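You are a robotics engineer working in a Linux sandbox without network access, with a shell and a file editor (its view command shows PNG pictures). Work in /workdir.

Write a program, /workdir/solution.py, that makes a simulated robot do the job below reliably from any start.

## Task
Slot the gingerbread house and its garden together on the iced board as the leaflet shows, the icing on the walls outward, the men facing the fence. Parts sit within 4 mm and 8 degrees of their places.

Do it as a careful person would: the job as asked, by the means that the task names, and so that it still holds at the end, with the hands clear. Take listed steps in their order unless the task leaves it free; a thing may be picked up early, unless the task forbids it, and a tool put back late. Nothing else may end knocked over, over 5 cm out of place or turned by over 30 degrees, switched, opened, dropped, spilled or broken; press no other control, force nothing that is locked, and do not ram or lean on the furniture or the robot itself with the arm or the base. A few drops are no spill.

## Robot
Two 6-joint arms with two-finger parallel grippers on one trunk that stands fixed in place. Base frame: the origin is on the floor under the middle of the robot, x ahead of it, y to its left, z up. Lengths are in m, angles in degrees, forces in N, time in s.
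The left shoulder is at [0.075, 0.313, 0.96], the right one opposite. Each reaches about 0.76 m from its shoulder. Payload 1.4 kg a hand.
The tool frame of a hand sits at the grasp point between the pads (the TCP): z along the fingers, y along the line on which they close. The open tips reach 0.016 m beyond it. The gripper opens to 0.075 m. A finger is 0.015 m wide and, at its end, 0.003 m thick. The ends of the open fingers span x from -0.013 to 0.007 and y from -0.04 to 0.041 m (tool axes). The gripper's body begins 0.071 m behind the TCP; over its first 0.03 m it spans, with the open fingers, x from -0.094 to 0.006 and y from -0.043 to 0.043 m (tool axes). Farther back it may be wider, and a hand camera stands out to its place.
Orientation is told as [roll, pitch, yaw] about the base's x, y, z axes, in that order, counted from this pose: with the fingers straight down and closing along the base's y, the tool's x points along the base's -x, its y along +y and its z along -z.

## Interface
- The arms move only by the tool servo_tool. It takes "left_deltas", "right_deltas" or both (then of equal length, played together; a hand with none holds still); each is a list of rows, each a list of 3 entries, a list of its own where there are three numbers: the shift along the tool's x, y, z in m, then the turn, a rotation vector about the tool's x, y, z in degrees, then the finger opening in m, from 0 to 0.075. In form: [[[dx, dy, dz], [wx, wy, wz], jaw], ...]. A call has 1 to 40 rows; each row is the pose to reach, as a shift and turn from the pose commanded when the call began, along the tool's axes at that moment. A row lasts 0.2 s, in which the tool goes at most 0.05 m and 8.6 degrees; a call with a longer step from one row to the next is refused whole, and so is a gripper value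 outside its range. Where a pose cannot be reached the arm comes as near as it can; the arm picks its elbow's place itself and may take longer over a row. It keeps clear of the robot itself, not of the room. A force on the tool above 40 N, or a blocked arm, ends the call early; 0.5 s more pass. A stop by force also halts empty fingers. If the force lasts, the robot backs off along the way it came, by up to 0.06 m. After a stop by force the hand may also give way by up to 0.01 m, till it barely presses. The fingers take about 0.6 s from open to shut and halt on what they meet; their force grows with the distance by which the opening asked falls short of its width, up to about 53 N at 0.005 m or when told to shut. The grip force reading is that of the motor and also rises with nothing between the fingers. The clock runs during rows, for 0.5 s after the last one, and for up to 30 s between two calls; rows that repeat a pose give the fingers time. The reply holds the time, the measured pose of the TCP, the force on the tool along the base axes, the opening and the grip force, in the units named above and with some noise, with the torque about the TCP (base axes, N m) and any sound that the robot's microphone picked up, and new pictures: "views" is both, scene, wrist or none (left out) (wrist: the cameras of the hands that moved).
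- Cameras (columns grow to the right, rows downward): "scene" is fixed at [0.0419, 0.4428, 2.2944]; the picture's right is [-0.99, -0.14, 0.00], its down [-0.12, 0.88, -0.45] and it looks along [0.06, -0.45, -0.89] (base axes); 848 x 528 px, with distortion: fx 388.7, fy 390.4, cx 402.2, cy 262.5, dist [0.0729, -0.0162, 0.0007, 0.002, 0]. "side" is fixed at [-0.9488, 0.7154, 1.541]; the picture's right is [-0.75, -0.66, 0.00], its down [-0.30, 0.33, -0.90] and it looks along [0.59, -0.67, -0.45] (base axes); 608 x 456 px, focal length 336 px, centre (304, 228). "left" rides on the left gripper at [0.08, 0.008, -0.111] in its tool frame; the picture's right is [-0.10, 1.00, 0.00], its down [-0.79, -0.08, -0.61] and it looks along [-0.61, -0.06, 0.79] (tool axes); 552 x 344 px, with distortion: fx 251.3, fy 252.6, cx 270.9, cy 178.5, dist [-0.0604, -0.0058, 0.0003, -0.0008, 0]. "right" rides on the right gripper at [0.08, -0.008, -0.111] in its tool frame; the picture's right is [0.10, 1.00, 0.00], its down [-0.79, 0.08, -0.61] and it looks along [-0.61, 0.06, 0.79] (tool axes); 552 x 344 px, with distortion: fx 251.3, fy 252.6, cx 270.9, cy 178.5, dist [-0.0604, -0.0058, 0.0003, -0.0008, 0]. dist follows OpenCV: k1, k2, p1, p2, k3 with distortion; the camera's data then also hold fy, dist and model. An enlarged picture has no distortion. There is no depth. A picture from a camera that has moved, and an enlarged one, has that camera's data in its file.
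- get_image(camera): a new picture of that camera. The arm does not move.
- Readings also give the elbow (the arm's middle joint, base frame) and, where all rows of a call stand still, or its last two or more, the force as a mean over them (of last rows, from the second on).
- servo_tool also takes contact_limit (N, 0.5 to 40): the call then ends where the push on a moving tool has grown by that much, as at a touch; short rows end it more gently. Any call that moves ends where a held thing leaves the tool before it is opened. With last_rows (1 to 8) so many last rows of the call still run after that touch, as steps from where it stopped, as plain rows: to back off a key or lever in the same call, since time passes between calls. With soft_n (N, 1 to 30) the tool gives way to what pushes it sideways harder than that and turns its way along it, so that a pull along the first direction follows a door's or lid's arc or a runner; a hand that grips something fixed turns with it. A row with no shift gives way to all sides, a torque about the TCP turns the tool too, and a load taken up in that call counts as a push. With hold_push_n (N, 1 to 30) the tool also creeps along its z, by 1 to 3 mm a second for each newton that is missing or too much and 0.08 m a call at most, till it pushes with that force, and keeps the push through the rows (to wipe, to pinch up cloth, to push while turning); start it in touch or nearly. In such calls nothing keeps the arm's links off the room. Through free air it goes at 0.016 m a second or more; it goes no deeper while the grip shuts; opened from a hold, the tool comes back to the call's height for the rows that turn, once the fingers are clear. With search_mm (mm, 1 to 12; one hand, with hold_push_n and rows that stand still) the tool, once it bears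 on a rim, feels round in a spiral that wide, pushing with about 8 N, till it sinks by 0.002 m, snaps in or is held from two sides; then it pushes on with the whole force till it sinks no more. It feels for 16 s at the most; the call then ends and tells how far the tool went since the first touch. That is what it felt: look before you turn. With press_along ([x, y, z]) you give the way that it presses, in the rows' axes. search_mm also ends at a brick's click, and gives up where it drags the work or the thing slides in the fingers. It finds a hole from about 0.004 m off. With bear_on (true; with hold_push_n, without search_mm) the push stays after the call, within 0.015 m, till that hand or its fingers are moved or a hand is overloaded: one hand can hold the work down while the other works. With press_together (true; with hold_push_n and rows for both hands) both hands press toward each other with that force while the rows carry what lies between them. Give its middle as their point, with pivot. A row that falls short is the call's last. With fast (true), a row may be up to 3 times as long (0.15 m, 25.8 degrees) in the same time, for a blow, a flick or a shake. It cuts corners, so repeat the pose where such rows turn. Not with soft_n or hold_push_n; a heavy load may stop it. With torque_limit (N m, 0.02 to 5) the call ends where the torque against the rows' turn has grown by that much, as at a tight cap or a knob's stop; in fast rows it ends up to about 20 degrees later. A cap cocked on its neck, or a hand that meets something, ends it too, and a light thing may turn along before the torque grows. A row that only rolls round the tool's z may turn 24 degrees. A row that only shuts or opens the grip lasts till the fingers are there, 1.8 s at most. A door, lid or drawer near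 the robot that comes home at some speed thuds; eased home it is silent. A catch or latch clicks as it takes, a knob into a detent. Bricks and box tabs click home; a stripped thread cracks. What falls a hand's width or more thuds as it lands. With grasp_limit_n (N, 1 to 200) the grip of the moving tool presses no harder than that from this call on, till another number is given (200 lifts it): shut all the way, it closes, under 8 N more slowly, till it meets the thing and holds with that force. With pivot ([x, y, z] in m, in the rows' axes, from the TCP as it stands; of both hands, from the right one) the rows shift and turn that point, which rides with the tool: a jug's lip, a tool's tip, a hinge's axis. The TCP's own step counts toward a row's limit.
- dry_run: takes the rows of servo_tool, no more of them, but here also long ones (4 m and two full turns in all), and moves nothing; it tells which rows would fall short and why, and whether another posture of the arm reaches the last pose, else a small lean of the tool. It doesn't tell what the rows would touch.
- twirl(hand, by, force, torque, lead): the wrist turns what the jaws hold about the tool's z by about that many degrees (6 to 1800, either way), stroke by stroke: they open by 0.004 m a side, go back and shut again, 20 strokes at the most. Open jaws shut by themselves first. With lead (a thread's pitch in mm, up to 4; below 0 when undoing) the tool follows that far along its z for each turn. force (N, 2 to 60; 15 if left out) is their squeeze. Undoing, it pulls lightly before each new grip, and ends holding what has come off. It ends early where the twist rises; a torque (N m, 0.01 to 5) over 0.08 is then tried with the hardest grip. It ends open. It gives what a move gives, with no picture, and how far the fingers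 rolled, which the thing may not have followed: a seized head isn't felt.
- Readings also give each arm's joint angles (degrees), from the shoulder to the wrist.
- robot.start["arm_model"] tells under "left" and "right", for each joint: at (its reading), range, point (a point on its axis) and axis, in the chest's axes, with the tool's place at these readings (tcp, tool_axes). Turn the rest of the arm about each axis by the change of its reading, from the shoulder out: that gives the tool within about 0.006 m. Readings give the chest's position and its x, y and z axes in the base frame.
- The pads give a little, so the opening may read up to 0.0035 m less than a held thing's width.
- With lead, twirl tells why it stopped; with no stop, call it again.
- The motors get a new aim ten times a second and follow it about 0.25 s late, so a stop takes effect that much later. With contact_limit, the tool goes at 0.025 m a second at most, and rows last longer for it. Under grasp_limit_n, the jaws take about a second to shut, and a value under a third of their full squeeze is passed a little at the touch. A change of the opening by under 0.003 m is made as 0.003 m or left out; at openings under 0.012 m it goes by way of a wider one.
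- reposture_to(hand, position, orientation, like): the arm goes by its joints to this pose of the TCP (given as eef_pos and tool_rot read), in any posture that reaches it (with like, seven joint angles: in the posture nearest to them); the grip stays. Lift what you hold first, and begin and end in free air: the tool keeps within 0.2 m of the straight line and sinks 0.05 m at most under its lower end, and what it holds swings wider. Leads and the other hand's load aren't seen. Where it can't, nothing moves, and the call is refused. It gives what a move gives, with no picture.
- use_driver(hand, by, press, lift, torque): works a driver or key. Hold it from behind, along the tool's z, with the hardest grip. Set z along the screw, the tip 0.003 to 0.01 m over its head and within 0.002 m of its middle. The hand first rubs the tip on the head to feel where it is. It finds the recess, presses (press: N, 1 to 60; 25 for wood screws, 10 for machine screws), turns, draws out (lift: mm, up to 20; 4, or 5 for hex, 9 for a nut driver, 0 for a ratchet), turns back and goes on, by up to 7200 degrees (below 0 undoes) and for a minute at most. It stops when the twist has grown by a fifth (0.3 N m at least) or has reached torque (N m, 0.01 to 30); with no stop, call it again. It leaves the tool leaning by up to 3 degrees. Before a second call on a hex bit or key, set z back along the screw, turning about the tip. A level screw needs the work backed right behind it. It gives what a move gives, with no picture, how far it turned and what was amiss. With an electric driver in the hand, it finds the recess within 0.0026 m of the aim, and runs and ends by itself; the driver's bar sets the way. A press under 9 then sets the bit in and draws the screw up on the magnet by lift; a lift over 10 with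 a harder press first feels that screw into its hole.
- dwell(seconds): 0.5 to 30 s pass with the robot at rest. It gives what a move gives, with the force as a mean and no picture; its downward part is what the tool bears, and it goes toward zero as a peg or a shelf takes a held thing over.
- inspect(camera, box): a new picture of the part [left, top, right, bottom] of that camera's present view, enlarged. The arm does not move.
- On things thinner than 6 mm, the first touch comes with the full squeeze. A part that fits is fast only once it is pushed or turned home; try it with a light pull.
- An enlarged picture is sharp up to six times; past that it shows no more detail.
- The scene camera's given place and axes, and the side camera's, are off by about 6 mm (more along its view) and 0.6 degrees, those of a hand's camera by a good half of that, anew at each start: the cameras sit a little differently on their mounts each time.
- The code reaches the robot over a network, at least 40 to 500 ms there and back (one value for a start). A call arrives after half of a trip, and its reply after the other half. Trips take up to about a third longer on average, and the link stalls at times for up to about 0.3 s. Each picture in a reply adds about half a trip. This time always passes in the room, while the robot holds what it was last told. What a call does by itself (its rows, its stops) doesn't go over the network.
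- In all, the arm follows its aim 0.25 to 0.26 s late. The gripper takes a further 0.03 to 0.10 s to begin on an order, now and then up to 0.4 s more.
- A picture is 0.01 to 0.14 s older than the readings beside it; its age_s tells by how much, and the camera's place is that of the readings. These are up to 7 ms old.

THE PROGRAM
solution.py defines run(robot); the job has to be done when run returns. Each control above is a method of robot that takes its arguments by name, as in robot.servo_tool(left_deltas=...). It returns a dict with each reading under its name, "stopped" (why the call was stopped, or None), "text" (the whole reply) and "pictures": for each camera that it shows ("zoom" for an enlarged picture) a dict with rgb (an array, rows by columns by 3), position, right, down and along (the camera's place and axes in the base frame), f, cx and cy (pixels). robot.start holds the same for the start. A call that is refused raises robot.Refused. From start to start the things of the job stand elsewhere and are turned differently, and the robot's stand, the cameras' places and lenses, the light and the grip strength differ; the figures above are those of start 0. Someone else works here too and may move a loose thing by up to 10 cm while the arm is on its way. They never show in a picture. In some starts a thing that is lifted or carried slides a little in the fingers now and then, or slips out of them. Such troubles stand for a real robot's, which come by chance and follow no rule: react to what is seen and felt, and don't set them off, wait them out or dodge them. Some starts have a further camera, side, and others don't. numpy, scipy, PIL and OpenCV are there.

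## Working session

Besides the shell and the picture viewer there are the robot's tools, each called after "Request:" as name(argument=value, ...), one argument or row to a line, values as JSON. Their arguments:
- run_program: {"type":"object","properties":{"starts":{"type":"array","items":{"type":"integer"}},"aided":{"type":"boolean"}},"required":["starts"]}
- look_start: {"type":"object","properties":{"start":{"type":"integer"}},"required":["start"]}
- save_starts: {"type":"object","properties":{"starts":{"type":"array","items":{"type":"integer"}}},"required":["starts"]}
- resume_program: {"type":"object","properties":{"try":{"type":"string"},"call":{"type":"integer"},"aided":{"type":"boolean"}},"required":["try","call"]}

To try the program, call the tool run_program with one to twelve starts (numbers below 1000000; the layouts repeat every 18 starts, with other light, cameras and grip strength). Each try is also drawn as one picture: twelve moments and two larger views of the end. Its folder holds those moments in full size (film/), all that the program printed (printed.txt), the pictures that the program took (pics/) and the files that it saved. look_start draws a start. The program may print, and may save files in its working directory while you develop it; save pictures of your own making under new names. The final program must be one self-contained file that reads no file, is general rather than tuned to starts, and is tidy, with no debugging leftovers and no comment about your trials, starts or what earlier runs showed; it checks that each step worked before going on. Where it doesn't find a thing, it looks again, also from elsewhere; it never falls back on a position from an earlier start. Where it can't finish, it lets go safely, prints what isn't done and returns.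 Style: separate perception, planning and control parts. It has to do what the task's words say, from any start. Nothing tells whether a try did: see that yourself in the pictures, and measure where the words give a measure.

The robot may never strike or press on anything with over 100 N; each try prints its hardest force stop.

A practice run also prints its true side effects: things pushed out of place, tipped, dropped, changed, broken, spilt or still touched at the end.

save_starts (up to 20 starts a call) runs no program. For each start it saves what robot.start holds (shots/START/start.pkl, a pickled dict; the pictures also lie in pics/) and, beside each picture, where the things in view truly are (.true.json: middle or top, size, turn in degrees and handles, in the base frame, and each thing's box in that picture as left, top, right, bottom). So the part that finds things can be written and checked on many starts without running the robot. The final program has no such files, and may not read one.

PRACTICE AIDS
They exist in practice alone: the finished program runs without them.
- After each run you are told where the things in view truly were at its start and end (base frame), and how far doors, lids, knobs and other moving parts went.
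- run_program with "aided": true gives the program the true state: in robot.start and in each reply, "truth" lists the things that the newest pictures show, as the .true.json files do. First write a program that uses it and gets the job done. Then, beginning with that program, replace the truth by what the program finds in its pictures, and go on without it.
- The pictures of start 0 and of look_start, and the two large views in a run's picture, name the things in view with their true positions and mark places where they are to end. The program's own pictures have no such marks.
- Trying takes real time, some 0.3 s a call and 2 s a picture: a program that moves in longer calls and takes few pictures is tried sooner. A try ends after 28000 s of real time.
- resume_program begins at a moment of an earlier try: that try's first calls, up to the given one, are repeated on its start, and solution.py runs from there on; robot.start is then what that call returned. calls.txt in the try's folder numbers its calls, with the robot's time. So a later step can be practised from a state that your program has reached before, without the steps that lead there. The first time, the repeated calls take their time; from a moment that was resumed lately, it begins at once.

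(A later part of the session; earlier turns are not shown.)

```bash
cd /workdir && cat src/g_job.py; cat exp/snap.py exp/trace.py exp/keep.py exp.sh lib.py sh.py ed.py
```

```text
# ======================================================================================
# The job
# ======================================================================================

class Builder:
    def __init__(self, robot):
        self.arms = {name: Arm(robot, name) for name in SIDES}
        self.world = World(self.arms)
        self.eyes, self.planner = Eyes(robot, self.world), Planner(self.world)
        self.parked = set()

    # ---- moving about ----

    def other(self, arm):
        return next(each for each in self.arms.values() if each is not arm)

    def move(self, arm, joints):
        self.parked.discard(arm)
        arm.back_out()
        arm.follow(self.planner.route(arm, arm.within_range(joints)))

    def park(self, arm):
        if arm not in self.parked:
            self.move(arm, arm.solve(pose(0.3, 0.42 * arm.side, ARM_BASE[2]) @ FINGERS_DOWN))
            self.parked.add(arm)

    def travel(self, arm, joints):
        """Take an arm to joint angles, once the other arm is out of its way."""
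        self.park(self.other(arm))
        self.move(arm, joints)

    def recover(self):
        """After a setback: note what has left the fingers, open them if they hold no part, and back out."""
        for arm in self.arms.values():
            if arm.load is not None and arm.opening < arm.load.kind.width - 0.0045:
                arm.load.hang_on(None)
                arm.load.found, arm.load = False, None
            if arm.load is None and arm.jaw == 0:
                arm.set_jaw(arm.opening + 0.006)
            arm.back_out()

    def persist(self, what, step, tries):
        """Do a step, and after a setback do it again. Returns whether it has worked."""
        for number in range(tries + 1):
            try:
                if number:
                    self.recover()
                if number < tries:
                    step()
                    return True
            except Setback as setback:
                print(f"{what}: {setback}")
        return False

    # ---- finding things ----

    def look_for(self, arm, points, distance, found, tries=4):
        """Look at points from one side after another, till `found()` is true of the picture."""
        used = []
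        for _ in range(tries):
            self.park(self.other(arm))
            self.move(arm, self.planner.choose_view(arm, self.eyes.latest[arm], points, distance, used=used))
            used.append(arm.camera.world[:3, 3])
            self.eyes.picture(arm)
            if found():
                return True
        return False

    def find_slab(self, arm, slab, reach=0.135, turn=36 * DEG):
        eyes, points = self.eyes, apply(slab.world, slab.shape.sparse)
        if not self.look_for(arm, points, 0.36, lambda: (slab.found and eyes.track(arm, slab))
                             or eyes.find(arm, slab, reach, turn)):
            raise Setback(f"the {slab.name} is nowhere to be seen")

    def find_loose(self, part):
        """Find a roof or the ridge stick, on or about its rack or in front of the board."""
        arm, world, eyes = self.arms[part.hand], self.world, self.eyes
        rack = world.racks[part.hand]
        front = apply(rack.world, np.array([45 * arm.side, -170, 0]) * MM)
        between = np.mean([apply(each.world, np.array([0, -190, 0]) * MM) for each in world.racks.values()], axis=0)
        for centre, slab in ((front, rack), (between, world.board)):
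            def found():
                eyes.track(arm, slab)
                return eyes.find_loose(arm, part, centre, 0.19)
            if self.look_for(arm, centre + box_points((-0.12, -0.15, 0), (0.12, 0.15, 0), 0.04), 0.34, found, 2):
                return
        raise Setback(f"the {part.name} is nowhere to be seen")

    def survey(self):
        world, eyes, board = self.world, self.eyes, self.world.board
        board.local = pose(0.43, 0, world.table + board.height)
        for arm in self.arms.values():
            eyes.calibrate(arm)
            if eyes.find(arm, board, *((0.06, 12 * DEG) if board.found else (0.18, np.pi))):
                eyes.balance_on_board(arm)
        for hand, arm in self.arms.items():
            self.find_slab(arm, board, 0.18, np.pi)
            eyes.balance_on_board(arm)
            rack = world.racks[hand]
            rack.local = pose(0.53, 0.35 * arm.side, world.table + rack.height, -90 * DEG)
            self.find_slab(arm, rack, 0.15)
            for part in world.parts:
                if part.hand == hand and part.lies:
                    if not eyes.find_loose(arm, part, apply(rack.world, np.array([45 * arm.side, -170, 0]) * MM), 0.19):
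                        self.find_loose(part)
        world.note_extent()

    def approach(self, arm, slab, target, above):
        """Go to a height over the pose `target()` and look at the slab. Returns if that pose is still the same."""
        before = target()
        self.travel(arm, arm.solve(shifted(before, UP * (above + 0.02))))
        if slab is not None and not self.eyes.locate(arm, slab):
            self.find_slab(arm, slab)
            self.travel(arm, arm.solve(shifted(target(), UP * (above + 0.02))))
        return np.abs(gap(before, target()) / spread(25, 8)).max() < 1

    @staticmethod
    def reach_in(arm, target, above, play):
        """Come down on a pose from straight above, with the finger tips within `play` of their way."""
        tips = np.array([[0, 0, 0.01]])
        arm.line(shifted(target, UP * above))
        arm.settle(shifted(target, UP * above), tips, play)
        arm.way_out = shifted(target, UP * above)
        arm.line(target, pace=0.007)
        arm.settle(target, tips, 0.0018)
        if arm.tool.world[2, 3] > target[2, 3] + 0.004:
            raise Setback("the fingers have met something")

    # ---- sliding the board and the racks ----

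    def slide(self, slab, way):
        """Pinch a slab and slide it along a way, or as far along it as one grip reaches."""
        for part in self.planner.in_the_way(slab, self.planner.stages(slab, way)):
            self.persist(part.name, lambda: self.stow(part), 2)
        arm, grip, width, arm.jaw, count = self.planner.choose_handle(slab, self.planner.stages(slab, way))
        opening = arm.jaw
        if not self.approach(arm, slab, lambda: slab.world @ grip, 0.035):
            raise Setback(f"the {slab.name} has been moved")
        self.reach_in(arm, slab.world @ grip, 0.035, (opening - width) / 3)
        arm.pinch(width, SLAB_GRIP_FORCE if width > THICK * MM else GRIP_FORCE)
        grip = inverse(slab.world) @ arm.tool.world
        try:
            arm.drag(self.planner.stages(slab, way)[1:count] @ grip)
        finally:
            now = arm.tool.world @ inverse(grip)
            slab.local = pose(*now[:2, 3], slab.world[2, 3], yaw_of(now))
            self.world.estimator.loosen(slab, 0.01, 4 * DEG)
        arm.set_jaw(opening)
        arm.way_out = shifted(arm.tool.world, UP * 0.055)
        arm.back_out()
        if not self.eyes.locate(arm, slab):
            self.find_slab(arm, slab)

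    def arrange(self, slab):
        """Slide a slab to where the arms reach all of it."""
        for _ in range(3):
            way = self.planner.working_place(slab)
            if way is not None:
                self.slide(slab, way)

    def restore(self, rack):
        """Slide a rack back to where it lay."""
        for _ in range(3):
            short = rack.lay_at[0, 3] - rack.world[0, 3]
            if short > 0.022:
                self.slide(rack, [shifted(rack.world, [short, 0, 0])])

    # ---- one part ----

    def pick(self, arm, part, slab, place):
        """Take a part from where it is, with a grip that suits a place on a slab. Returns that place as it suits."""
        eyes, kind = self.eyes, part.kind
        if not part.found:
            self.find_loose(part)
        choice = self.planner.choose_grip(arm, part, slab.world @ place @ kind.turns)
        if choice is None:
            raise Setback("no grip reaches it")
        _, grip, goal, arm.jaw = choice
        goal, above = inverse(slab.world) @ goal, self.planner.reach_down(part)
        if not self.approach(arm, part.parent, lambda: part.world @ grip, above):
            raise Setback("it has been moved")
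        if part.slotted:
            quality = eyes.refit(arm, part, spread(np.array([0.7, 0.5, 0.5]), np.array([1.5, 0.5, 0.7])), False)
        else:
            eyes.fit_loose([eyes.latest[arm] if part.parent else eyes.picture(arm)], part, (9, 6, 3))
            quality = eyes.refit(arm, part, spread(np.array([6, 6, 3]), np.array([3, 3, 6])))
        if quality < 0.4:
            part.found = part.slotted
            raise Setback("it is not where it was")
        target = part.world @ grip
        self.reach_in(arm, target, above, (arm.jaw - kind.width) / 4)
        arm.pinch(kind.width)
        off = gap(target, arm.tool.world) * [1, 0, 1, 0, 1, 0]
        lift = part.world[:3, 2] * (kind.rise + 0.01) if part.parent is self.world.board else UP * 0.045
        arm.load, arm.hold.local, part.slotted, part.fitted = part, np.eye(4), False, False
        part.parent, part.local = arm.hold, inverse(grip @ from_step(off))
        arm.way_out = shifted(arm.tool.world, lift)
        arm.back_out()
        return goal

    def watch(self, arm, part, later):
        """Bring the other hand's camera to where it sees the held part from the side, clear of the holding hand
        now and at a later pose. Returns that arm, or None if there is no such place."""
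        watcher, points = self.other(arm), apply(part.world, part.shape.sparse[::3])
        try:
            watcher.jaw = WIDE_OPEN
            self.move(watcher, self.planner.choose_view(
                watcher, self.eyes.latest[watcher], points, 0.28, arm.tool.world[:3, 1],
                avoid=[Body("hand", GRIPPER, later)], backdrop=self.world.board))
        except Setback:
            return None
        return watcher

    def bring_over(self, arm, part, seating):
        """Bring a held part over its place, and see how it sits in the fingers. The other hand's camera sees that
        best: at the place itself if the part faces it there, or else on the way. Returns that arm if it stays."""
        board, height = self.world.board, part.kind.rise + 0.008
        faces = seating.slab is board and abs(seating.tool(0)[1, 1]) > 0.7
        if not faces:
            self.travel(arm, self.planner.choose_showing(arm))
            self.eyes.align(arm, self.watch(arm, part, arm.tool.world), part, board)
        seating.lean = self.planner.choose_lean(arm, part, seating.slab, seating.tool)
        self.travel(arm, arm.solve(seating.start(height)))
        watcher = self.watch(arm, part, seating.tool(0)) if faces else None
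        if not self.eyes.align(arm, watcher, part, seating.slab):
            raise Setback(f"it is not to be seen over the {seating.slab.name}")
        if np.linalg.norm(gap(arm.tool.world, seating.start(height))[:3]) > 0.03:
            raise Setback(f"the {seating.slab.name} has been moved")
        return watcher

    def insert(self, arm, part, slab, goal):
        """Work a held part into a place on a slab. Returns the arm that has the best view of it."""
        seating = Seating(arm, part, slab, goal)
        watcher = self.bring_over(arm, part, seating)
        arm.way_out = shifted(seating.start(part.kind.rise), UP * 0.005)
        seating.hover(part.kind.entry + 0.007)
        if not seating.work_home():
            raise Setback("it does not go in")
        return watcher or arm

    def let_go(self, arm, part, slab):
        arm.set_jaw(part.kind.width + RELEASE)
        part.hang_on(slab)
        arm.load = None
        arm.way_out = shifted(arm.tool.world, part.world[:3, 2] * (self.planner.reach_down(part) + 0.015))
        arm.back_out()

    def check(self, arm, part, slab, goal):
        """Whether a picture shows the part in a place on a slab."""
        part.local = goal
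        if not self.eyes.locate(arm, slab):
            return False
        quality = self.eyes.refit(arm, part, spread(1.5, 2), False)
        off = gap(goal, part.local)
        return quality > 0.5 and np.linalg.norm(off[:3]) < 0.0035 and np.linalg.norm(off[3:]) < 7 * DEG

    def carry(self, part, slab, place):
        """Take a part, unless it is in the hand already, and put it in a place on a slab."""
        arm = self.arms[part.hand]
        if arm.load is part:
            goal = self.planner.nearest_goal(arm, part, slab, place)
        else:
            goal = self.pick(arm, part, slab, place)
        viewer = self.insert(arm, part, slab, goal)
        self.let_go(arm, part, slab)
        if not self.check(viewer, part, slab, goal):
            raise Setback("it does not sit in its place")
        part.fitted = slab is self.world.board
        part.slotted = part.fitted or not part.lies

    def stow(self, part):
        self.carry(part, self.world.racks[part.hand], part.home)

    # ---- the whole ----

    def build(self):
        world = self.world
        self.survey()
        for slab in world.slabs[::-1]:
            self.persist(slab.name, lambda: self.arrange(slab), 3)
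        for part in world.parts:
            if not self.persist(part.name, lambda: self.carry(part, world.board, part.goal), 4):
                break
        for rack in world.racks.values():
            self.persist(rack.name, lambda: self.restore(rack), 3)
        for arm in self.arms.values():
            self.park(arm)


def run(robot):
    Builder(robot).build()
# ---------- development snapshots ----------
def snap_objects(B):
    W = B.world; A = list(B.arms.values())
    return [W, W.estimator, *W.slabs, *W.parts, *A, *(x for a in A for x in (a.tool, a.camera, a.hold))]
SNAP_KEYS = 'front back unseen state covariance local parent found fitted slotted lay_at offsets residual play lag motors command jaw squeeze load way_out opening hand'.split()
def snap_take(B):
    O = snap_objects(B); ids = {id(o): i for i, o in enumerate(O)}
    enc = lambda v: ('ref', ids[id(v)]) if id(v) in ids else ('arr', v.tolist()) if isinstance(v, np.ndarray) else ('val', v if v is None or isinstance(v, (str, bool)) else float(v))
    return dict(o=[{k: enc(v) for k, v in vars(o).items() if k in SNAP_KEYS} for o in O], bal=[b.tolist() for b in B.eyes.balance.values()])
def snap_put(B, s):
    O = snap_objects(B)
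    for o, d in zip(O, s['o']):
        for k, (t, v) in d.items(): setattr(o, k, O[v] if t == 'ref' else np.array(v) if t == 'arr' else v)
    for a, b in zip(B.arms.values(), s['bal']): B.eyes.balance[a] = np.array(b)


# ---------- development tracing (not part of the final file) ----------
import time, traceback, pickle, os
np.set_printoptions(precision=1, suppress=True, linewidth=200)
LOG = open('log.txt', 'w', buffering=1); DEV = dict(t=0, n=0, B=None, goal=None, calls=0, depth=0)
_print = print
def log(*a): _print('%5.0f' % DEV['t'], ' ' * DEV['depth'], *a, file=LOG)
def mmdeg(s): return '[%s]' % ' '.join('%.1f' % v for v in np.r_[s[:3] / MM, s[3:] / DEG])
def overlay(pic, contours, name, k=2):
    im = cv2.resize(np.clip(pic.rgb, 0, 255).astype('u1'), None, fx=k, fy=k, interpolation=cv2.INTER_CUBIC)
    for c in contours:
        if c.picture is pic and len(c.points):
            for p, m, s, cr in zip(c.pixels(), c.misfit(), c.strength, c.crease):
                col = ((0, 200, 255) if cr else (0, 255, 0)) if s > 0.1 and abs(m) < 1.2 else (255, 0, 255)
                cv2.circle(im, (int((p[0] * k - .5) * 16), int((p[1] * k - .5) * 16)), 16, col, -1, cv2.LINE_AA, 4)
    cv2.imwrite('o_%s.jpg' % name, im[:, :, ::-1], [1, 85])
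def traced(cls, name, after=None, before=None):
    f = getattr(cls, name)
    def g(self, *a, **k):
        names = ' '.join(x.name for x in a if hasattr(x, 'name'))
        if before: log('>', name, names); before(self, *a)
        t = time.process_time(); DEV['depth'] += 1
        try: r = f(self, *a, **k)
        finally: DEV['depth'] -= 1
        if after:
            s = after(self, r, *a)
            if s is not None: log(name, names, s, '(%.1fs)' % (time.process_time() - t) if time.process_time() - t > .6 else '')
        return r
    setattr(cls, name, g)
_fit_init = Fit.__init__
def fit_init(self, pictures, *a, **k): _fit_init(self, pictures, *a, **k); DEV['fit'] = self; self.pictures = pictures
Fit.__init__ = fit_init
def shot(arm, tag, extra=()):
    DEV['n'] += 1; B = DEV['B']; pic = B.eyes.latest[arm]; scene = B.world.scene(); cs = [Contour(pic, b, scene) for b in scene]
    for c in cs: c.match(3)
    overlay(pic, cs, '%03d_%s' % (DEV['n'], tag))
    for p in DEV['fit'].pictures[1:]:
        if p.focal[0] > 300: overlay(p, DEV['fit'].contours, '%03d_%s_z' % (DEV['n'], tag))
    return '#%d@%s' % (DEV['n'], DEV.get('pic'))
def err(arm):
    if arm.load is None or DEV['goal'] is None: return None
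    return mmdeg(gap(DEV['slab'].world @ DEV['goal'], arm.load.world))
def slabs(s): return '%.3f %.3f %.1f' % (*s.world[:2, 3], yaw_of(s.world) / DEG)
_read = Arm.read
import re
def read(self, reply):
    if reply is not DEV.get('reply') and 'text' in reply:
        odd = [l for l in reply['text'].splitlines() if not re.match(r'(time_s|left_|right_|chest|picture|(left|right) joints allow|$)', l)]
        if odd and DEV['B']: log('TEXT', odd)
    _read(self, reply); DEV['t'] = reply['time_s']; DEV['calls'] += 1; DEV['reply'] = reply
Arm.read = read
traced(Eyes, '_fit_slab', lambda s, r, *a: DEV.setdefault('q', []).append('%.2f' % r[0]))
traced(Eyes, 'fit_loose', lambda s, r, *a: DEV.setdefault('q', []).append('%.2f' % r))
def quals(): return ','.join(DEV.pop('q', []))
traced(Eyes, 'track', lambda s, r, arm, slab: '%s %s %s res %s' % (r, quals(), slabs(slab), mmdeg(to_step(arm.residual))) + ('' if r else shot(arm, 'track')))
traced(Eyes, 'find', lambda s, r, arm, slab, *a: '%s %s %s %s %s' % (r, quals(), slabs(slab), arm.offsets / DEG, shot(arm, 'find')))
traced(Eyes, 'find_loose', lambda s, r, arm, part, *a: '%s %s %s z%.3f %s' % (r, quals(), slabs(part), part.world[2, 3], shot(arm, 'loose')))
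traced(Eyes, 'refit', lambda s, r, arm, part, *a: '%.2f %s %s' % (r, mmdeg(gap(DEV['fit'].expected[part], part.local)), shot(arm, 'refit')))
traced(Eyes, 'align', lambda s, r, arm, w, part, *a: '%s %.2f hold %s err %s %s %s' % (r, DEV['fit'].quality([part]), mmdeg(to_step(arm.hold.local)), err(arm), shot(arm, 'align'), shot(w, 'watch') if w else ''))
traced(Arm, 'line', lambda s, r, *a: err(s))
traced(Arm, 'set_jaw', lambda s, r, *a: '%.1f' % (s.opening / MM))
traced(Planner, 'choose_grip', lambda s, r, *a: r and 'score %.1f lean %.0f open %.0f' % (r[0], np.arcsin(r[1][2, 0]) / DEG, r[3] / MM))
traced(Planner, 'choose_view', lambda s, r, *a: '')
traced(Seating, 'work_home', lambda s, r: r, lambda s: None)
traced(Builder, 'insert', lambda s, r, *a: DEV.update(goal=None), lambda s, arm, part, slab, goal: DEV.update(goal=goal, slab=slab))
traced(Builder, 'carry', lambda s, r, *a: 'done', lambda s, *a: None)
traced(Builder, 'slide', lambda s, r, slab, way: slabs(slab), lambda s, slab, way: log('  from', slabs(slab), 'to', way[-1][:2, 3] * 1e3))
traced(Planner, 'choose_handle', lambda s, r, *a: '%s %s lean %.0f n %d' % (r[0].name, r[1][:3, 3] * 1e3, np.arcsin(r[1][2, 0]) / DEG, r[4]))
def print(*a): _print(*a); log('PRINT', *a)
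SN = open('snaps.pkl', 'wb')
class Counted:
    def __init__(s, r): s.r, s.n, s.start, s.Refused = r, 0, r.start, r.Refused
    def __getattr__(s, name):
        def f(**k):
            s.n += 1; r = getattr(s.r, name)(**k)
            if name in ('get_image', 'inspect'): DEV['pic'] = s.n; snap('pic', call=s.n, cam=k['camera'], zoom=name == 'inspect')
            return r
        return f
def snap(tag, **k): pickle.dump(dict(tag=tag, t=DEV['t'], n=DEV['n'], at=DEV['B'].eyes.robot.n, s=snap_take(DEV['B']), **k), SN); SN.flush()
traced(Builder, 'pick', None, lambda s, arm, part, *a: snap('pick', part=part.name))
def run(robot):
    robot = Counted(robot); B = DEV['B'] = Builder(robot); t0 = time.time()
    try: main(B)
    except Exception: log(traceback.format_exc()); print(traceback.format_exc().splitlines()[-1])
    print('t %.0f calls %d real %.0f cpu %.0f' % (DEV['t'], DEV['calls'], time.time() - t0, time.process_time()), 'fitted:', ''.join('01'[int(p.fitted)] for p in B.world.parts))
def main(B): B.build()
JL = []
_follow = Arm.follow
def follow(self, path):
    m0 = self.motors.copy(); j0 = self.joints.copy(); way = _follow(self, path)
    JL.append(dict(t=DEV['t'], h=self.name, m0=m0, m=self.motors.copy(), c=self.command.copy(), way=way, want=path[-1] - j0, miss=self.joints - path[-1], n=len(path), load=self.load is not None, lag=self.lag.copy()))
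    pickle.dump(JL, open('joints.pkl', 'wb')); return way
Arm.follow = follow
def main(B):
    world = B.world
    B.survey()
    for slab in world.slabs[::-1]:
        B.persist(slab.name, lambda: B.arrange(slab), 3)
    for part in world.parts:
        if not B.persist(part.name, lambda: B.carry(part, world.board, part.goal), 3):
            arm = B.arms[part.hand]
            if arm.load is not None:
                if not B.persist('stow', lambda: B.stow(part), 1):
                    arm.set_jaw(0.03); part.hang_on(None); part.found = False; arm.load = None
    for arm in B.arms.values():
        B.park(arm)
#!/bin/bash
# usage: exp.sh [file.py]  -> solution.py = src/[a-y] + tracing + file (may redefine main(B))
cat src/[a-y]_*.py exp/snap.py exp/trace.py $1 > solution.py
import glob,json,pickle
for _f in sorted(glob.glob('/workdir/src/[a-y]_*.py')): exec(compile(open(_f).read(),_f,'exec'))
np.set_printoptions(precision=4,suppress=True,linewidth=170)
def loadpic(base):
    p=json.load(open(base+'.json')); p['rgb']=cv2.imread(base+'.png')[:,:,::-1].copy(); return p
def mk(base):
    d=loadpic(base); return Picture(d,Body('cam',None,Picture.reported_pose(d)))
def draw(pic,contours,k=2):
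    im=cv2.resize(np.clip(pic.rgb,0,255).astype('u1'),None,fx=k,fy=k,interpolation=cv2.INTER_CUBIC)
    im[cv2.resize(pic.blocked,None,fx=k,fy=k,interpolation=0)>0,2]=110
    for c in contours:
        if c.picture is not pic or not len(c.points): continue
        for p,m,s,cr in zip(c.pixels(),c.misfit(),c.strength,c.crease):
            col=((0,200,255) if cr else (0,255,0)) if s>0.1 and abs(m)<1.2 else (255,0,255)
            cv2.circle(im,(int((p[0]*k-.5)*16),int((p[1]*k-.5)*16)),16,col,-1,cv2.LINE_AA,4)
    return im
def wr(n,im): cv2.imwrite(n,np.ascontiguousarray(im[:,:,::-1]))
def sheet(ims,cols,size=(552,344),name='/workdir/v/a.png'):
    ims=[cv2.resize(i,size,interpolation=cv2.INTER_AREA) for i in ims]
    while len(ims)%cols: ims.append(ims[0]*0)
    wr(name,np.vstack([np.hstack(ims[r:r+cols]) for r in range(0,len(ims),cols)]))
def edge_table(contours,prism,cap=None):
    "mean outward offset (mm) of found edges per polygon side"
    acc={}
    for c in contours:
        if not len(c.points): continue
        L=c.points@prism.axes.T; m=c.misfit(); T=c.body.world
        for i,(p,l) in enumerate(zip(c.points,L)):
            if c.strength[i]<0.3 or c.crease[i] or min(abs(l[2]-prism.low),abs(l[2]-prism.high))>1e-6: continue
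            rel=l[:2]-prism.starts; sh=np.clip((rel*prism.sides).sum(1)/(prism.sides**2).sum(1),0,1); d=np.linalg.norm(rel-sh[:,None]*prism.sides,axis=1); j=d.argmin()
            if d[j]>1e-5: continue
            n=np.r_[unit(prism.sides[j])[::-1]*[1,-1],0]@prism.axes
            a=c.picture.project(apply(T,np.array([p,p+n*1e-3]))); g=(a[1]-a[0])@c.normals[i]
            if abs(g)>0.6: acc.setdefault(j,[]).append(m[i]/g)
    return {j:(np.median(v),len(v)) for j,v in sorted(acc.items())}
def show_edges(contours,prism,minlen=3):
    for j,(m,n) in edge_table(contours,prism).items():
        if np.linalg.norm(prism.sides[j])*1e3>minlen: print('  (%.1f,%.1f)-(%.1f,%.1f) %+.2f n%d'%(*prism.starts[j]*1e3,*(prism.starts[j]+prism.sides[j])*1e3,m,n),end=';')
    print()
class Rig:
    "offline stand-in for an arm: frames for a saved picture"
    def __init__(s,h,d,w=0.075,mount=None,err=None):
        s.reading=Body('r',None,Picture.reported_pose(d)@inverse(CAMERA_MOUNTS[h])); s.hand=Body('h',None,err,s.reading)
        s.camera=Body('c',None,CAMERA_MOUNTS[h].copy() if mount is None else mount,s.hand)
        s.fingers=[Body('f',FINGERS[k],pose(y=k*w/2),s.hand) for k in(-1,1)]; s.w=w
        s.pic=Picture(d,s.camera)
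    def calib(s):
        s.pic.blocked[:]=0
        sp={s.camera:spread(np.array([2.2,2.2,5]),0.2)}; exp={s.camera:s.camera.local}
        s.pic.block(s.hand,None)
        Search(s.pic,s.hand,s.fingers,s.fingers).refine(sp,[3*MM,1.5*MM])
        f=Fit([s.pic],s.fingers,sp,s.fingers,(5,3,2,2),exp); s.pic.block(s.hand,s.w); return f
def scatter(x,y,c,xr,yr,title='',w=260,h=200):
    im=np.full((h,w,3),255,'u1'); P=lambda a,b:(int((np.clip(a,*xr)-xr[0])/(xr[1]-xr[0])*(w-6)+3),int(h-3-(np.clip(b,*yr)-yr[0])/(yr[1]-yr[0])*(h-6)))
    for g in np.arange(-5,5,.5): cv2.line(im,P(g,yr[0]),P(g,yr[1]),(0,0,0) if g==0 else (220,220,220)); cv2.line(im,P(xr[0],g),P(xr[1],g),(0,0,0) if g==0 else (220,220,220))
    for a,b,k in zip(x,y,c): cv2.circle(im,P(a,b),3,(int(127+127*k),40,int(127-127*k)),-1)
    cv2.putText(im,title,(4,12),0,.4,(0,0,0)); return im
import sys,glob,cv2,numpy as np
run=sorted(glob.glob('/workdir/runs/%s*'%sys.argv[1]))[0]; fs=[]
for n in sys.argv[2:]:
    fs+=sorted(glob.glob(run+'/o_%03d_*.jpg'%int(n))) if n.isdigit() else sorted(glob.glob(run+'/'+n))
cols=1 if len(fs)==1 else 2 if len(fs)<=4 else 3; w={1:1104,2:800,3:552}[cols]
ims=[cv2.resize(cv2.imread(f),(w,int(w*.623)),interpolation=cv2.INTER_AREA) for f in fs]
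for i,f in zip(ims,fs): cv2.putText(i,f.split('/')[-1][:-4],(4,16),0,.5,(0,255,255),1)
while len(ims)%cols: ims.append(ims[0]*0)
cv2.imwrite('/workdir/v/a.png',np.vstack([np.hstack(ims[r:r+cols]) for r in range(0,len(ims),cols)]))
def sub(f,a,b,n=1):
    f='/workdir/src/'+f if '/' not in f else f
    s=open(f).read(); assert a in s,(f,a); open(f,'w').write(s.replace(a,b) if n==0 else s.replace(a,b,n))
def between(f,a,b,new):
    f='/workdir/src/'+f if '/' not in f else f
    s=open(f).read(); i=s.index(a); j=s.index(b,i+1) if b else len(s); open(f,'w').write(s[:i]+new+s[j:])
```

```bash
cd /workdir && ls start0 start0/pics runs/021_start1 | head -60; ls runs/021_start1 | wc -l; ls v; wc -l runs/021_*/log.txt; cat runs/021_start1/printed.txt
```

```text
runs/021_start1:
calls.txt
film
film.png
joints.pkl
log.txt
o_001_find.jpg
o_002_find.jpg
o_003_find.jpg
o_004_loose.jpg
o_005_loose.jpg
o_006_find.jpg
o_007_loose.jpg
o_008_loose.jpg
o_009_loose.jpg
o_010_refit.jpg
o_011_align.jpg
o_012_watch.jpg
o_013_align.jpg
o_014_refit.jpg
o_015_refit.jpg
o_016_align.jpg
o_017_watch.jpg
o_018_align.jpg
o_019_refit.jpg
o_020_refit.jpg
o_021_align.jpg
o_022_watch.jpg
o_023_refit.jpg
o_024_refit.jpg
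o_025_align.jpg
o_026_watch.jpg
o_027_refit.jpg
o_028_refit.jpg
o_029_align.jpg
o_030_watch.jpg
o_031_align.jpg
o_032_watch.jpg
o_033_align.jpg
o_034_watch.jpg
o_035_refit.jpg
o_036_refit.jpg
o_036_refit_z.jpg
o_037_align.jpg
o_038_watch.jpg
o_039_align.jpg
o_040_refit.jpg
o_041_refit.jpg
o_041_refit_z.jpg
o_042_align.jpg
o_043_watch.jpg
o_044_align.jpg
o_045_refit.jpg
o_046_refit.jpg
o_046_refit_z.jpg
o_047_track.jpg
o_048_find.jpg
o_049_align.jpg
o_050_watch.jpg
o_051_align.jpg
150
a.png
b.png
leaf.png
scenes0.png
scenes1.png
   589 runs/021_start1/log.txt
   738 runs/021_start10/log.txt
   617 runs/021_start14/log.txt
   713 runs/021_start15/log.txt
  2657 total
door: it does not go in
door: the board has been moved
ridge stick: it is not to be seen over the board
right man: it does not sit in its place
left fence: it is not to be seen over the board
left fence: it is not to be seen over the board
left fence: it is not to be seen over the board
stow: it does not sit in its place
right fence: it does not go in
right fence: it does not go in
right fence: it is not to be seen over the board
left post: it does not go in
left post: it does not sit in its place
left post: it is not where it was
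right post: it does not go in
right post: the right arm stopped (it fell short)
right post: it does not go in
t 1368 calls 451 real 2042 cpu 113 fitted: 1111111111110000
```

View /workdir/start0/pics/000_scene.png

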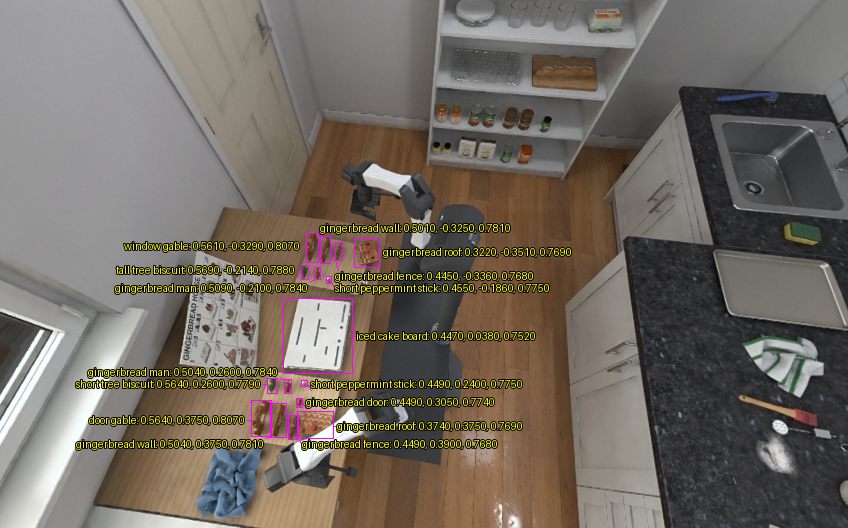

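View /workdir/v/leaf.png

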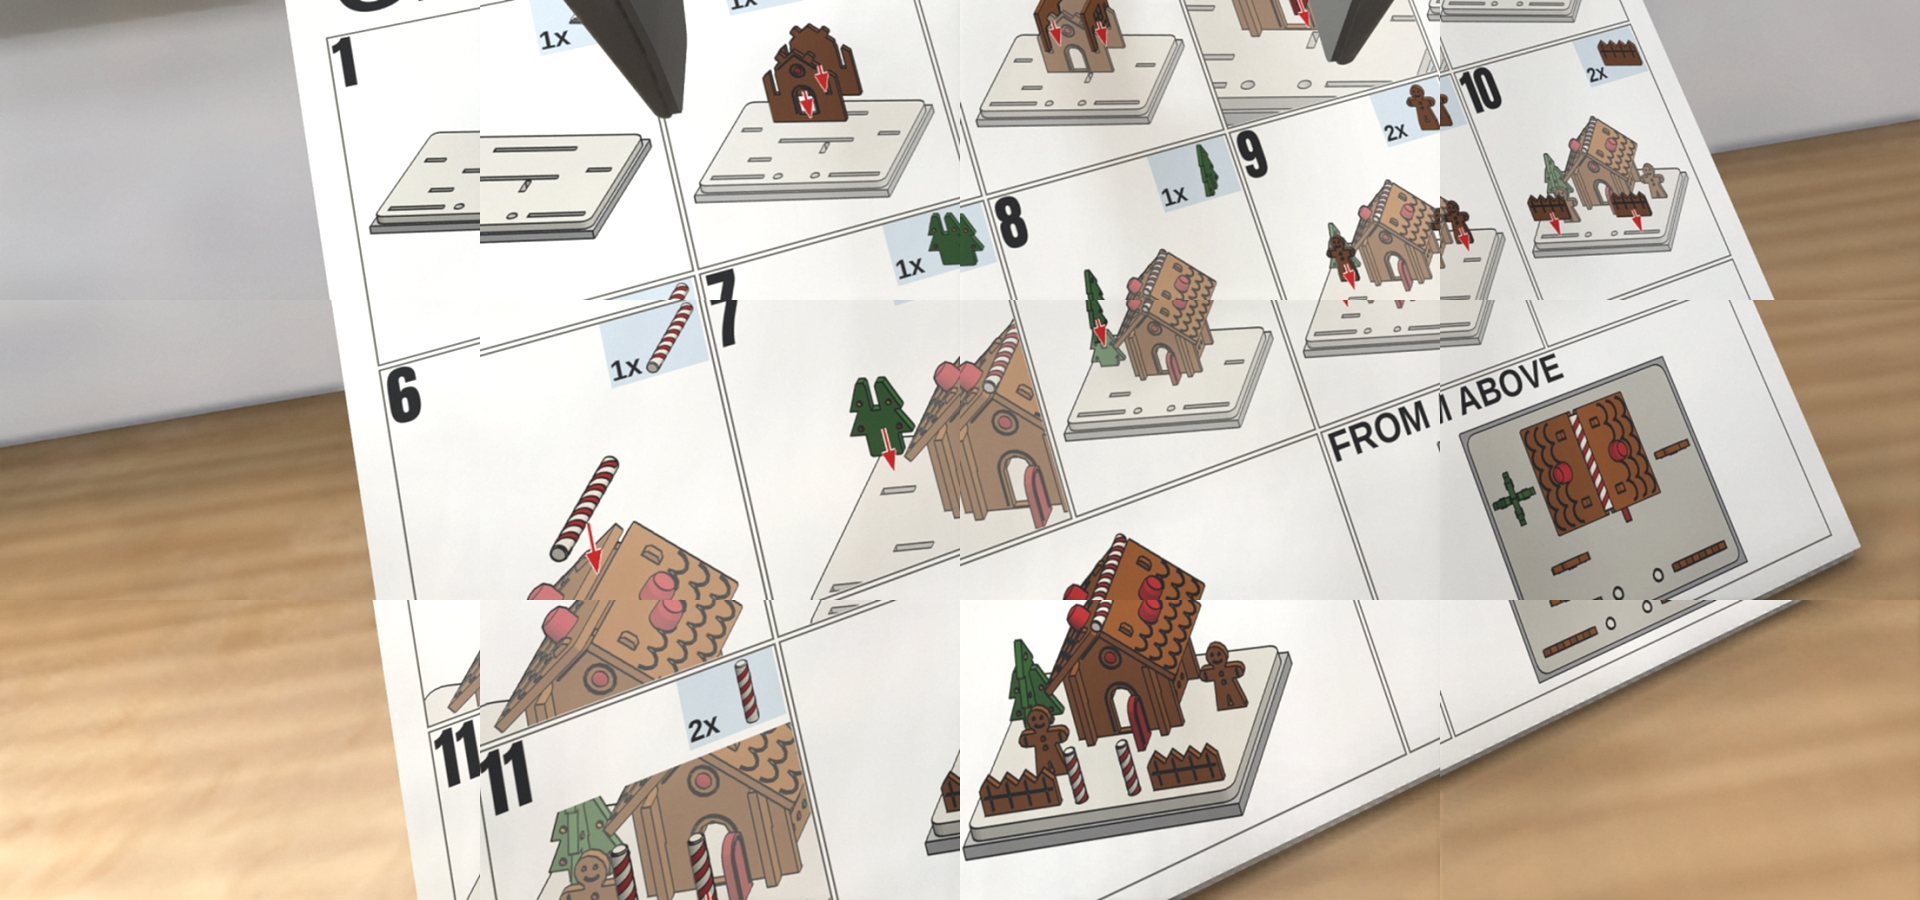

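```bash
cd /workdir && grep -v -E "choose_view|set_jaw|> pick" runs/021_start1/log.txt | awk '/> carry door board/{f=1} f' | sed -E 's/ +/ /g; s/ res \[.*\]//; s/\([0-9.]+s\)//' | cut -c1-130 | head -150
```

```text
 285 > carry door board
 285 choose_grip left door score 13.9 lean 5 open 31 
 294 track left left rack True 0.83 0.527 0.308 -92.5 
 294 refit left door 0.60 [-0.0 0.0 -0.0 -0.2 -0.0 -0.1] #28@136 
 305 > insert left door board
 315 track right board True 0.88 0.344 -0.055 -73.1 
 315 track left board True 0.86 0.344 -0.055 -73.1 
 315 align left right door board True 0.50 hold [-0.8 -0.0 -1.0 0.0 0.2 -0.0] err [1.1 0.0 26.5 7.6 0.6 0.0] #29@146 #30@146 
 317 line [0.8 2.5 18.1 8.1 -0.1 -0.1] 
 317 > work_home 
 320 line [-1.7 1.3 12.6 10.6 0.5 -0.2] 
 323 line [0.5 1.8 12.9 10.4 0.1 -0.5] 
 326 line [0.2 -0.2 12.7 10.0 0.1 -0.3] 
 326 work_home False 
 326 PRINT door: it does not go in
 328 line [-0.3 2.6 26.7 8.0 -0.1 0.0] 
 328 > carry door board
 328 > insert left door board
 348 track right board True 0.77 0.344 -0.055 -73.1 
 348 track left board True 0.74,0.75,0.74 0.344 -0.055 -73.1 
 348 align left right door board True 0.75 hold [0.1 -0.0 -0.6 0.0 -0.5 0.0] err [-5.7 -11.2 64.9 -11.5 1.1 0.4] #31@156 #32@156 
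 348 PRINT door: the board has been moved
 348 > carry door board
 348 > insert left door board
 369 track right board True 0.80 0.344 -0.055 -73.1 
 369 track left board True 0.66,0.65,0.66 0.344 -0.055 -73.1 
 369 align left right door board True 0.56 hold [-0.5 -0.0 -1.5 0.0 -0.6 0.0] err [0.8 2.0 27.2 7.8 -0.3 -0.4] #33@161 #34@161 
 372 line [0.3 1.7 18.6 8.0 -0.1 0.1] 
 372 > work_home 
 375 line [-2.1 1.6 8.5 10.6 0.6 -0.4] 
 377 line [0.1 1.1 2.5 0.5 0.1 -0.0] 
 377 work_home True 
 382 track right board True 0.79 0.343 -0.055 -73.1 
 382 refit right door 0.67 [-0.2 -0.3 0.5 0.6 0.1 -0.1] #35@168 
 382 carry door board done 
 382 > carry left roof board
 382 choose_grip left left roof score 14.2 lean 0 open 44 
 395 track left left rack True 0.88 0.526 0.308 -92.6 
 395 refit left left roof 0.95 [-0.3 0.2 0.3 -0.0 0.2 0.0] #36@172 
 407 > insert left left roof board
 416 track right board True 0.94,0.73,0.74,0.76 0.343 -0.055 -73.1 
 416 track left board True 0.86 0.343 -0.055 -73.1 
 416 align left right left roof board True 0.74 hold [0.3 -0.4 1.7 0.6 -0.7 0.1] err [6.1 66.0 56.2 -31.3 -3.1 83.6] #37@183 #38@1
 425 track left board True 0.78 0.343 -0.055 -73.0 
 425 align left left roof board True 0.63 hold [0.3 -0.3 1.7 1.0 -0.8 0.1] err [4.2 1.9 32.1 0.9 -1.0 0.3] #39@186 
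 427 line [2.9 0.7 17.5 0.0 -0.6 0.3] 
 428 line [1.9 0.9 17.3 0.2 -0.4 0.2] 
 428 > work_home 
 430 line [0.5 -4.2 8.1 -1.2 -0.4 0.4] 
 432 line [-0.8 -2.0 0.3 -0.4 0.0 0.1] 
 432 work_home True 
 436 track left board True 0.79 0.343 -0.055 -73.0 
 436 refit left left roof 0.91 [0.4 -2.5 -0.5 -0.2 0.3 -0.1] #40@194 
 436 carry left roof board done 
 436 > carry right roof board
 436 choose_grip right right roof score 14.5 lean 0 open 44 
 446 track right right rack True 0.20,0.93 0.492 -0.408 -91.5 
 446 refit right right roof 0.93 [0.1 -0.2 0.6 -0.4 0.1 0.1] #41@198 
 460 > insert right right roof board
 469 track left board True 0.88,0.76,0.75,0.74 0.343 -0.055 -73.0 
 469 track right board True 0.82 0.343 -0.055 -73.0 
 469 align right left right roof board True 0.78 hold [-0.5 0.4 2.7 0.1 -1.4 -0.1] err [-14.4 -95.6 40.5 52.7 0.6 -62.5] #42@210 #
 480 track right board True 0.71,0.70,0.71 0.343 -0.055 -72.9 
 480 align right right roof board True 0.85 hold [-0.5 0.5 2.7 0.1 -1.4 -0.2] err [3.8 -2.1 32.7 -0.1 -0.4 -0.5] #44@213 
 482 line [1.7 -0.6 16.6 -0.2 -0.3 -0.3] 
 482 > work_home 
 484 line [-0.0 3.9 4.9 0.8 -0.0 -0.0] 
 486 line [0.8 0.3 -2.7 0.3 -0.1 -0.3] 
 486 work_home True 
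 490 track right board True 0.74,0.75,0.73 0.343 -0.055 -72.9 
 490 refit right right roof 0.77 [1.9 1.2 0.7 0.5 0.6 -0.1] #45@220 
 490 carry right roof board done 
 490 > carry ridge stick board
 490 choose_grip right ridge stick score 8.8 lean 0 open 36 
 496 track right right rack True 0.91 0.492 -0.408 -91.5 
 496 refit right ridge stick 0.94 [1.2 0.3 -2.7 -1.6 -2.9 -0.3] #46@223 
 508 > insert right ridge stick board
 516 track left board True 0.82,0.50,0.74,0.72 0.343 -0.055 -73.0 
 516 track right board False 0.58,0.58,0.60 0.343 -0.055 -73.0#47@234 
 516 find right board False 0.62,0.15,0.14,0.59 0.343 -0.055 -73.0 [-3.3 0.1 1.2 2.3 -1.3 -0.2] #48@234 
 516 align right left ridge stick board False 0.00 hold [0.0 0.0 0.0 0.0 0.0 0.0] err [-1.8 2.4 27.6 0.2 0.1 0.2] #49@234 #50@234 
 516 PRINT ridge stick: it is not to be seen over the board
 516 > carry ridge stick board
 516 > insert right ridge stick board
 529 track left board True 0.74,0.74,0.73 0.343 -0.055 -73.1 
 529 track right board True 0.61,0.60,0.62 0.343 -0.055 -73.0 
 529 align right left ridge stick board True 0.83 hold [-0.2 0.2 1.0 -0.0 0.4 0.2] err [0.1 -1.1 24.6 0.3 -0.0 0.0] #51@239 #52@23
 532 line [-0.5 -0.4 10.1 -0.2 0.2 -0.1] 
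 532 > work_home 
 534 line [-0.5 -0.6 0.2 -0.1 0.1 0.2] 
 534 work_home True 
 538 track left board True 0.66,0.66,0.67 0.343 -0.055 -73.0 
 538 refit left ridge stick 0.62 [-0.3 0.3 -0.4 -0.0 0.3 0.2] #53@245 
 538 carry ridge stick board done 
 538 > carry short tree board
 538 choose_grip left short tree score 12.7 lean -15 open 31 
 546 track left left rack True 0.86 0.526 0.308 -92.6 
 546 refit left short tree 0.79 [-0.1 -0.1 -0.0 -0.1 -0.1 -0.1] #54@248 
 558 > insert left short tree board
 566 track right board True 0.79 0.343 -0.055 -73.0 
 566 track left board True 0.70,0.68,0.69 0.343 -0.055 -73.0 
 566 align left right short tree board True 0.48 hold [-0.4 0.4 0.2 0.0 0.5 0.2] err [26.2 -65.5 143.9 -2.8 4.5 73.1] #55@258 #56@
 577 track left board True 0.78 0.343 -0.055 -73.0 
 577 align left short tree board True 0.55 hold [-0.4 0.4 0.2 0.3 0.5 0.3] err [1.6 4.0 29.8 7.4 0.2 -0.7] #57@261 
 579 line [-0.5 2.3 18.5 7.8 0.3 0.1] 
 579 > work_home 
 581 line [0.2 -1.3 10.0 9.5 -0.1 0.3] 
 584 line [0.7 -0.7 8.3 9.2 -0.1 0.1] 
 587 line [0.6 0.3 3.2 -0.3 -0.2 0.3] 
 588 line [0.7 0.1 0.9 -0.1 -0.3 -0.1] 
 588 work_home True 
 594 track left board True 0.76,0.74,0.74 0.343 -0.055 -73.0 
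 594 refit left short tree 0.72 [0.2 0.1 0.3 -0.2 -0.2 -0.7] #58@270 
 594 carry short tree board done 
 594 > carry tall tree board
 594 choose_grip right tall tree score 9.0 lean -15 open 31 
 603 track right right rack True 0.85 0.492 -0.408 -91.6 
 603 refit right tall tree 0.77 [-0.1 0.1 -0.0 0.1 -0.0 -0.0] #59@273 
 614 > insert right tall tree board
 625 track left board True 0.67,0.66,0.64 0.343 -0.055 -73.0 
 625 track right board True 0.31,0.60,0.63 0.347 -0.055 -73.4 
 625 align right left tall tree board True 0.64 hold [2.4 -0.2 2.0 -0.4 0.0 -0.2] err [-10.2 3.7 61.7 -0.8 0.8 1.4] #60@283 #61@28
 628 line [-0.3 0.0 63.2 0.1 0.2 -0.2] 
 628 > work_home 
 630 line [-1.5 -0.7 45.6 -0.2 0.2 0.0] 
 632 line [-0.9 -0.3 28.7 -0.2 0.2 0.0] 
 635 line [-1.5 -0.6 9.1 -0.2 0.3 0.0] 
 636 line [-1.9 -0.9 -2.0 -0.2 0.3 0.0] 
 636 work_home True 
 641 track left board True 0.64,0.64,0.61 0.344 -0.054 -73.1 
 641 refit left tall tree 0.67 [0.4 0.0 -0.1 -0.3 0.4 0.2] #62@292 
 641 carry tall tree board done 
 641 > carry left man board
 641 choose_grip left left man score 12.9 lean -15 open 31 
 652 track left left rack True 0.89 0.526 0.308 -92.4 
 652 refit left left man 0.91 [-0.0 -0.0 -0.0 0.0 -0.0 -0.1] #63@295 
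 663 > insert left left man board
 671 track right board True 0.72,0.72,0.71 0.345 -0.055 -73.1 
 671 track left board True 0.65,0.64,0.64 0.345 -0.055 -73.1 
 671 align left right left man board True 0.63 hold [0.4 0.1 -1.1 0.5 -0.3 -0.0] err [-12.0 12.3 126.7 -3.2 3.6 73.0] #64@305 #65@
 681 track left board True 0.69,0.67,0.66 0.344 -0.055 -73.1 
 681 align left left man board True 0.71 hold [0.4 0.5 -1.1 0.8 -0.3 0.4] err [-2.7 4.2 27.7 7.7 0.5 -0.7] #66@308 
 684 line [1.2 2.2 19.0 8.0 0.1 0.1] 
 684 > work_home 
 686 line [1.0 -2.5 11.1 9.4 -0.2 0.3] 
 689 line [0.9 -2.5 8.1 8.6 -0.2 0.2] 
 692 line [-0.0 -1.5 0.0 -0.2 -0.1 0.1] 
 692 work_home True 
 696 track left board True 0.73,0.71,0.70 0.344 -0.056 -73.1 
 696 refit left left man 0.89 [0.1 -1.3 -0.1 -0.6 -0.0 -0.7] #67@316 
```

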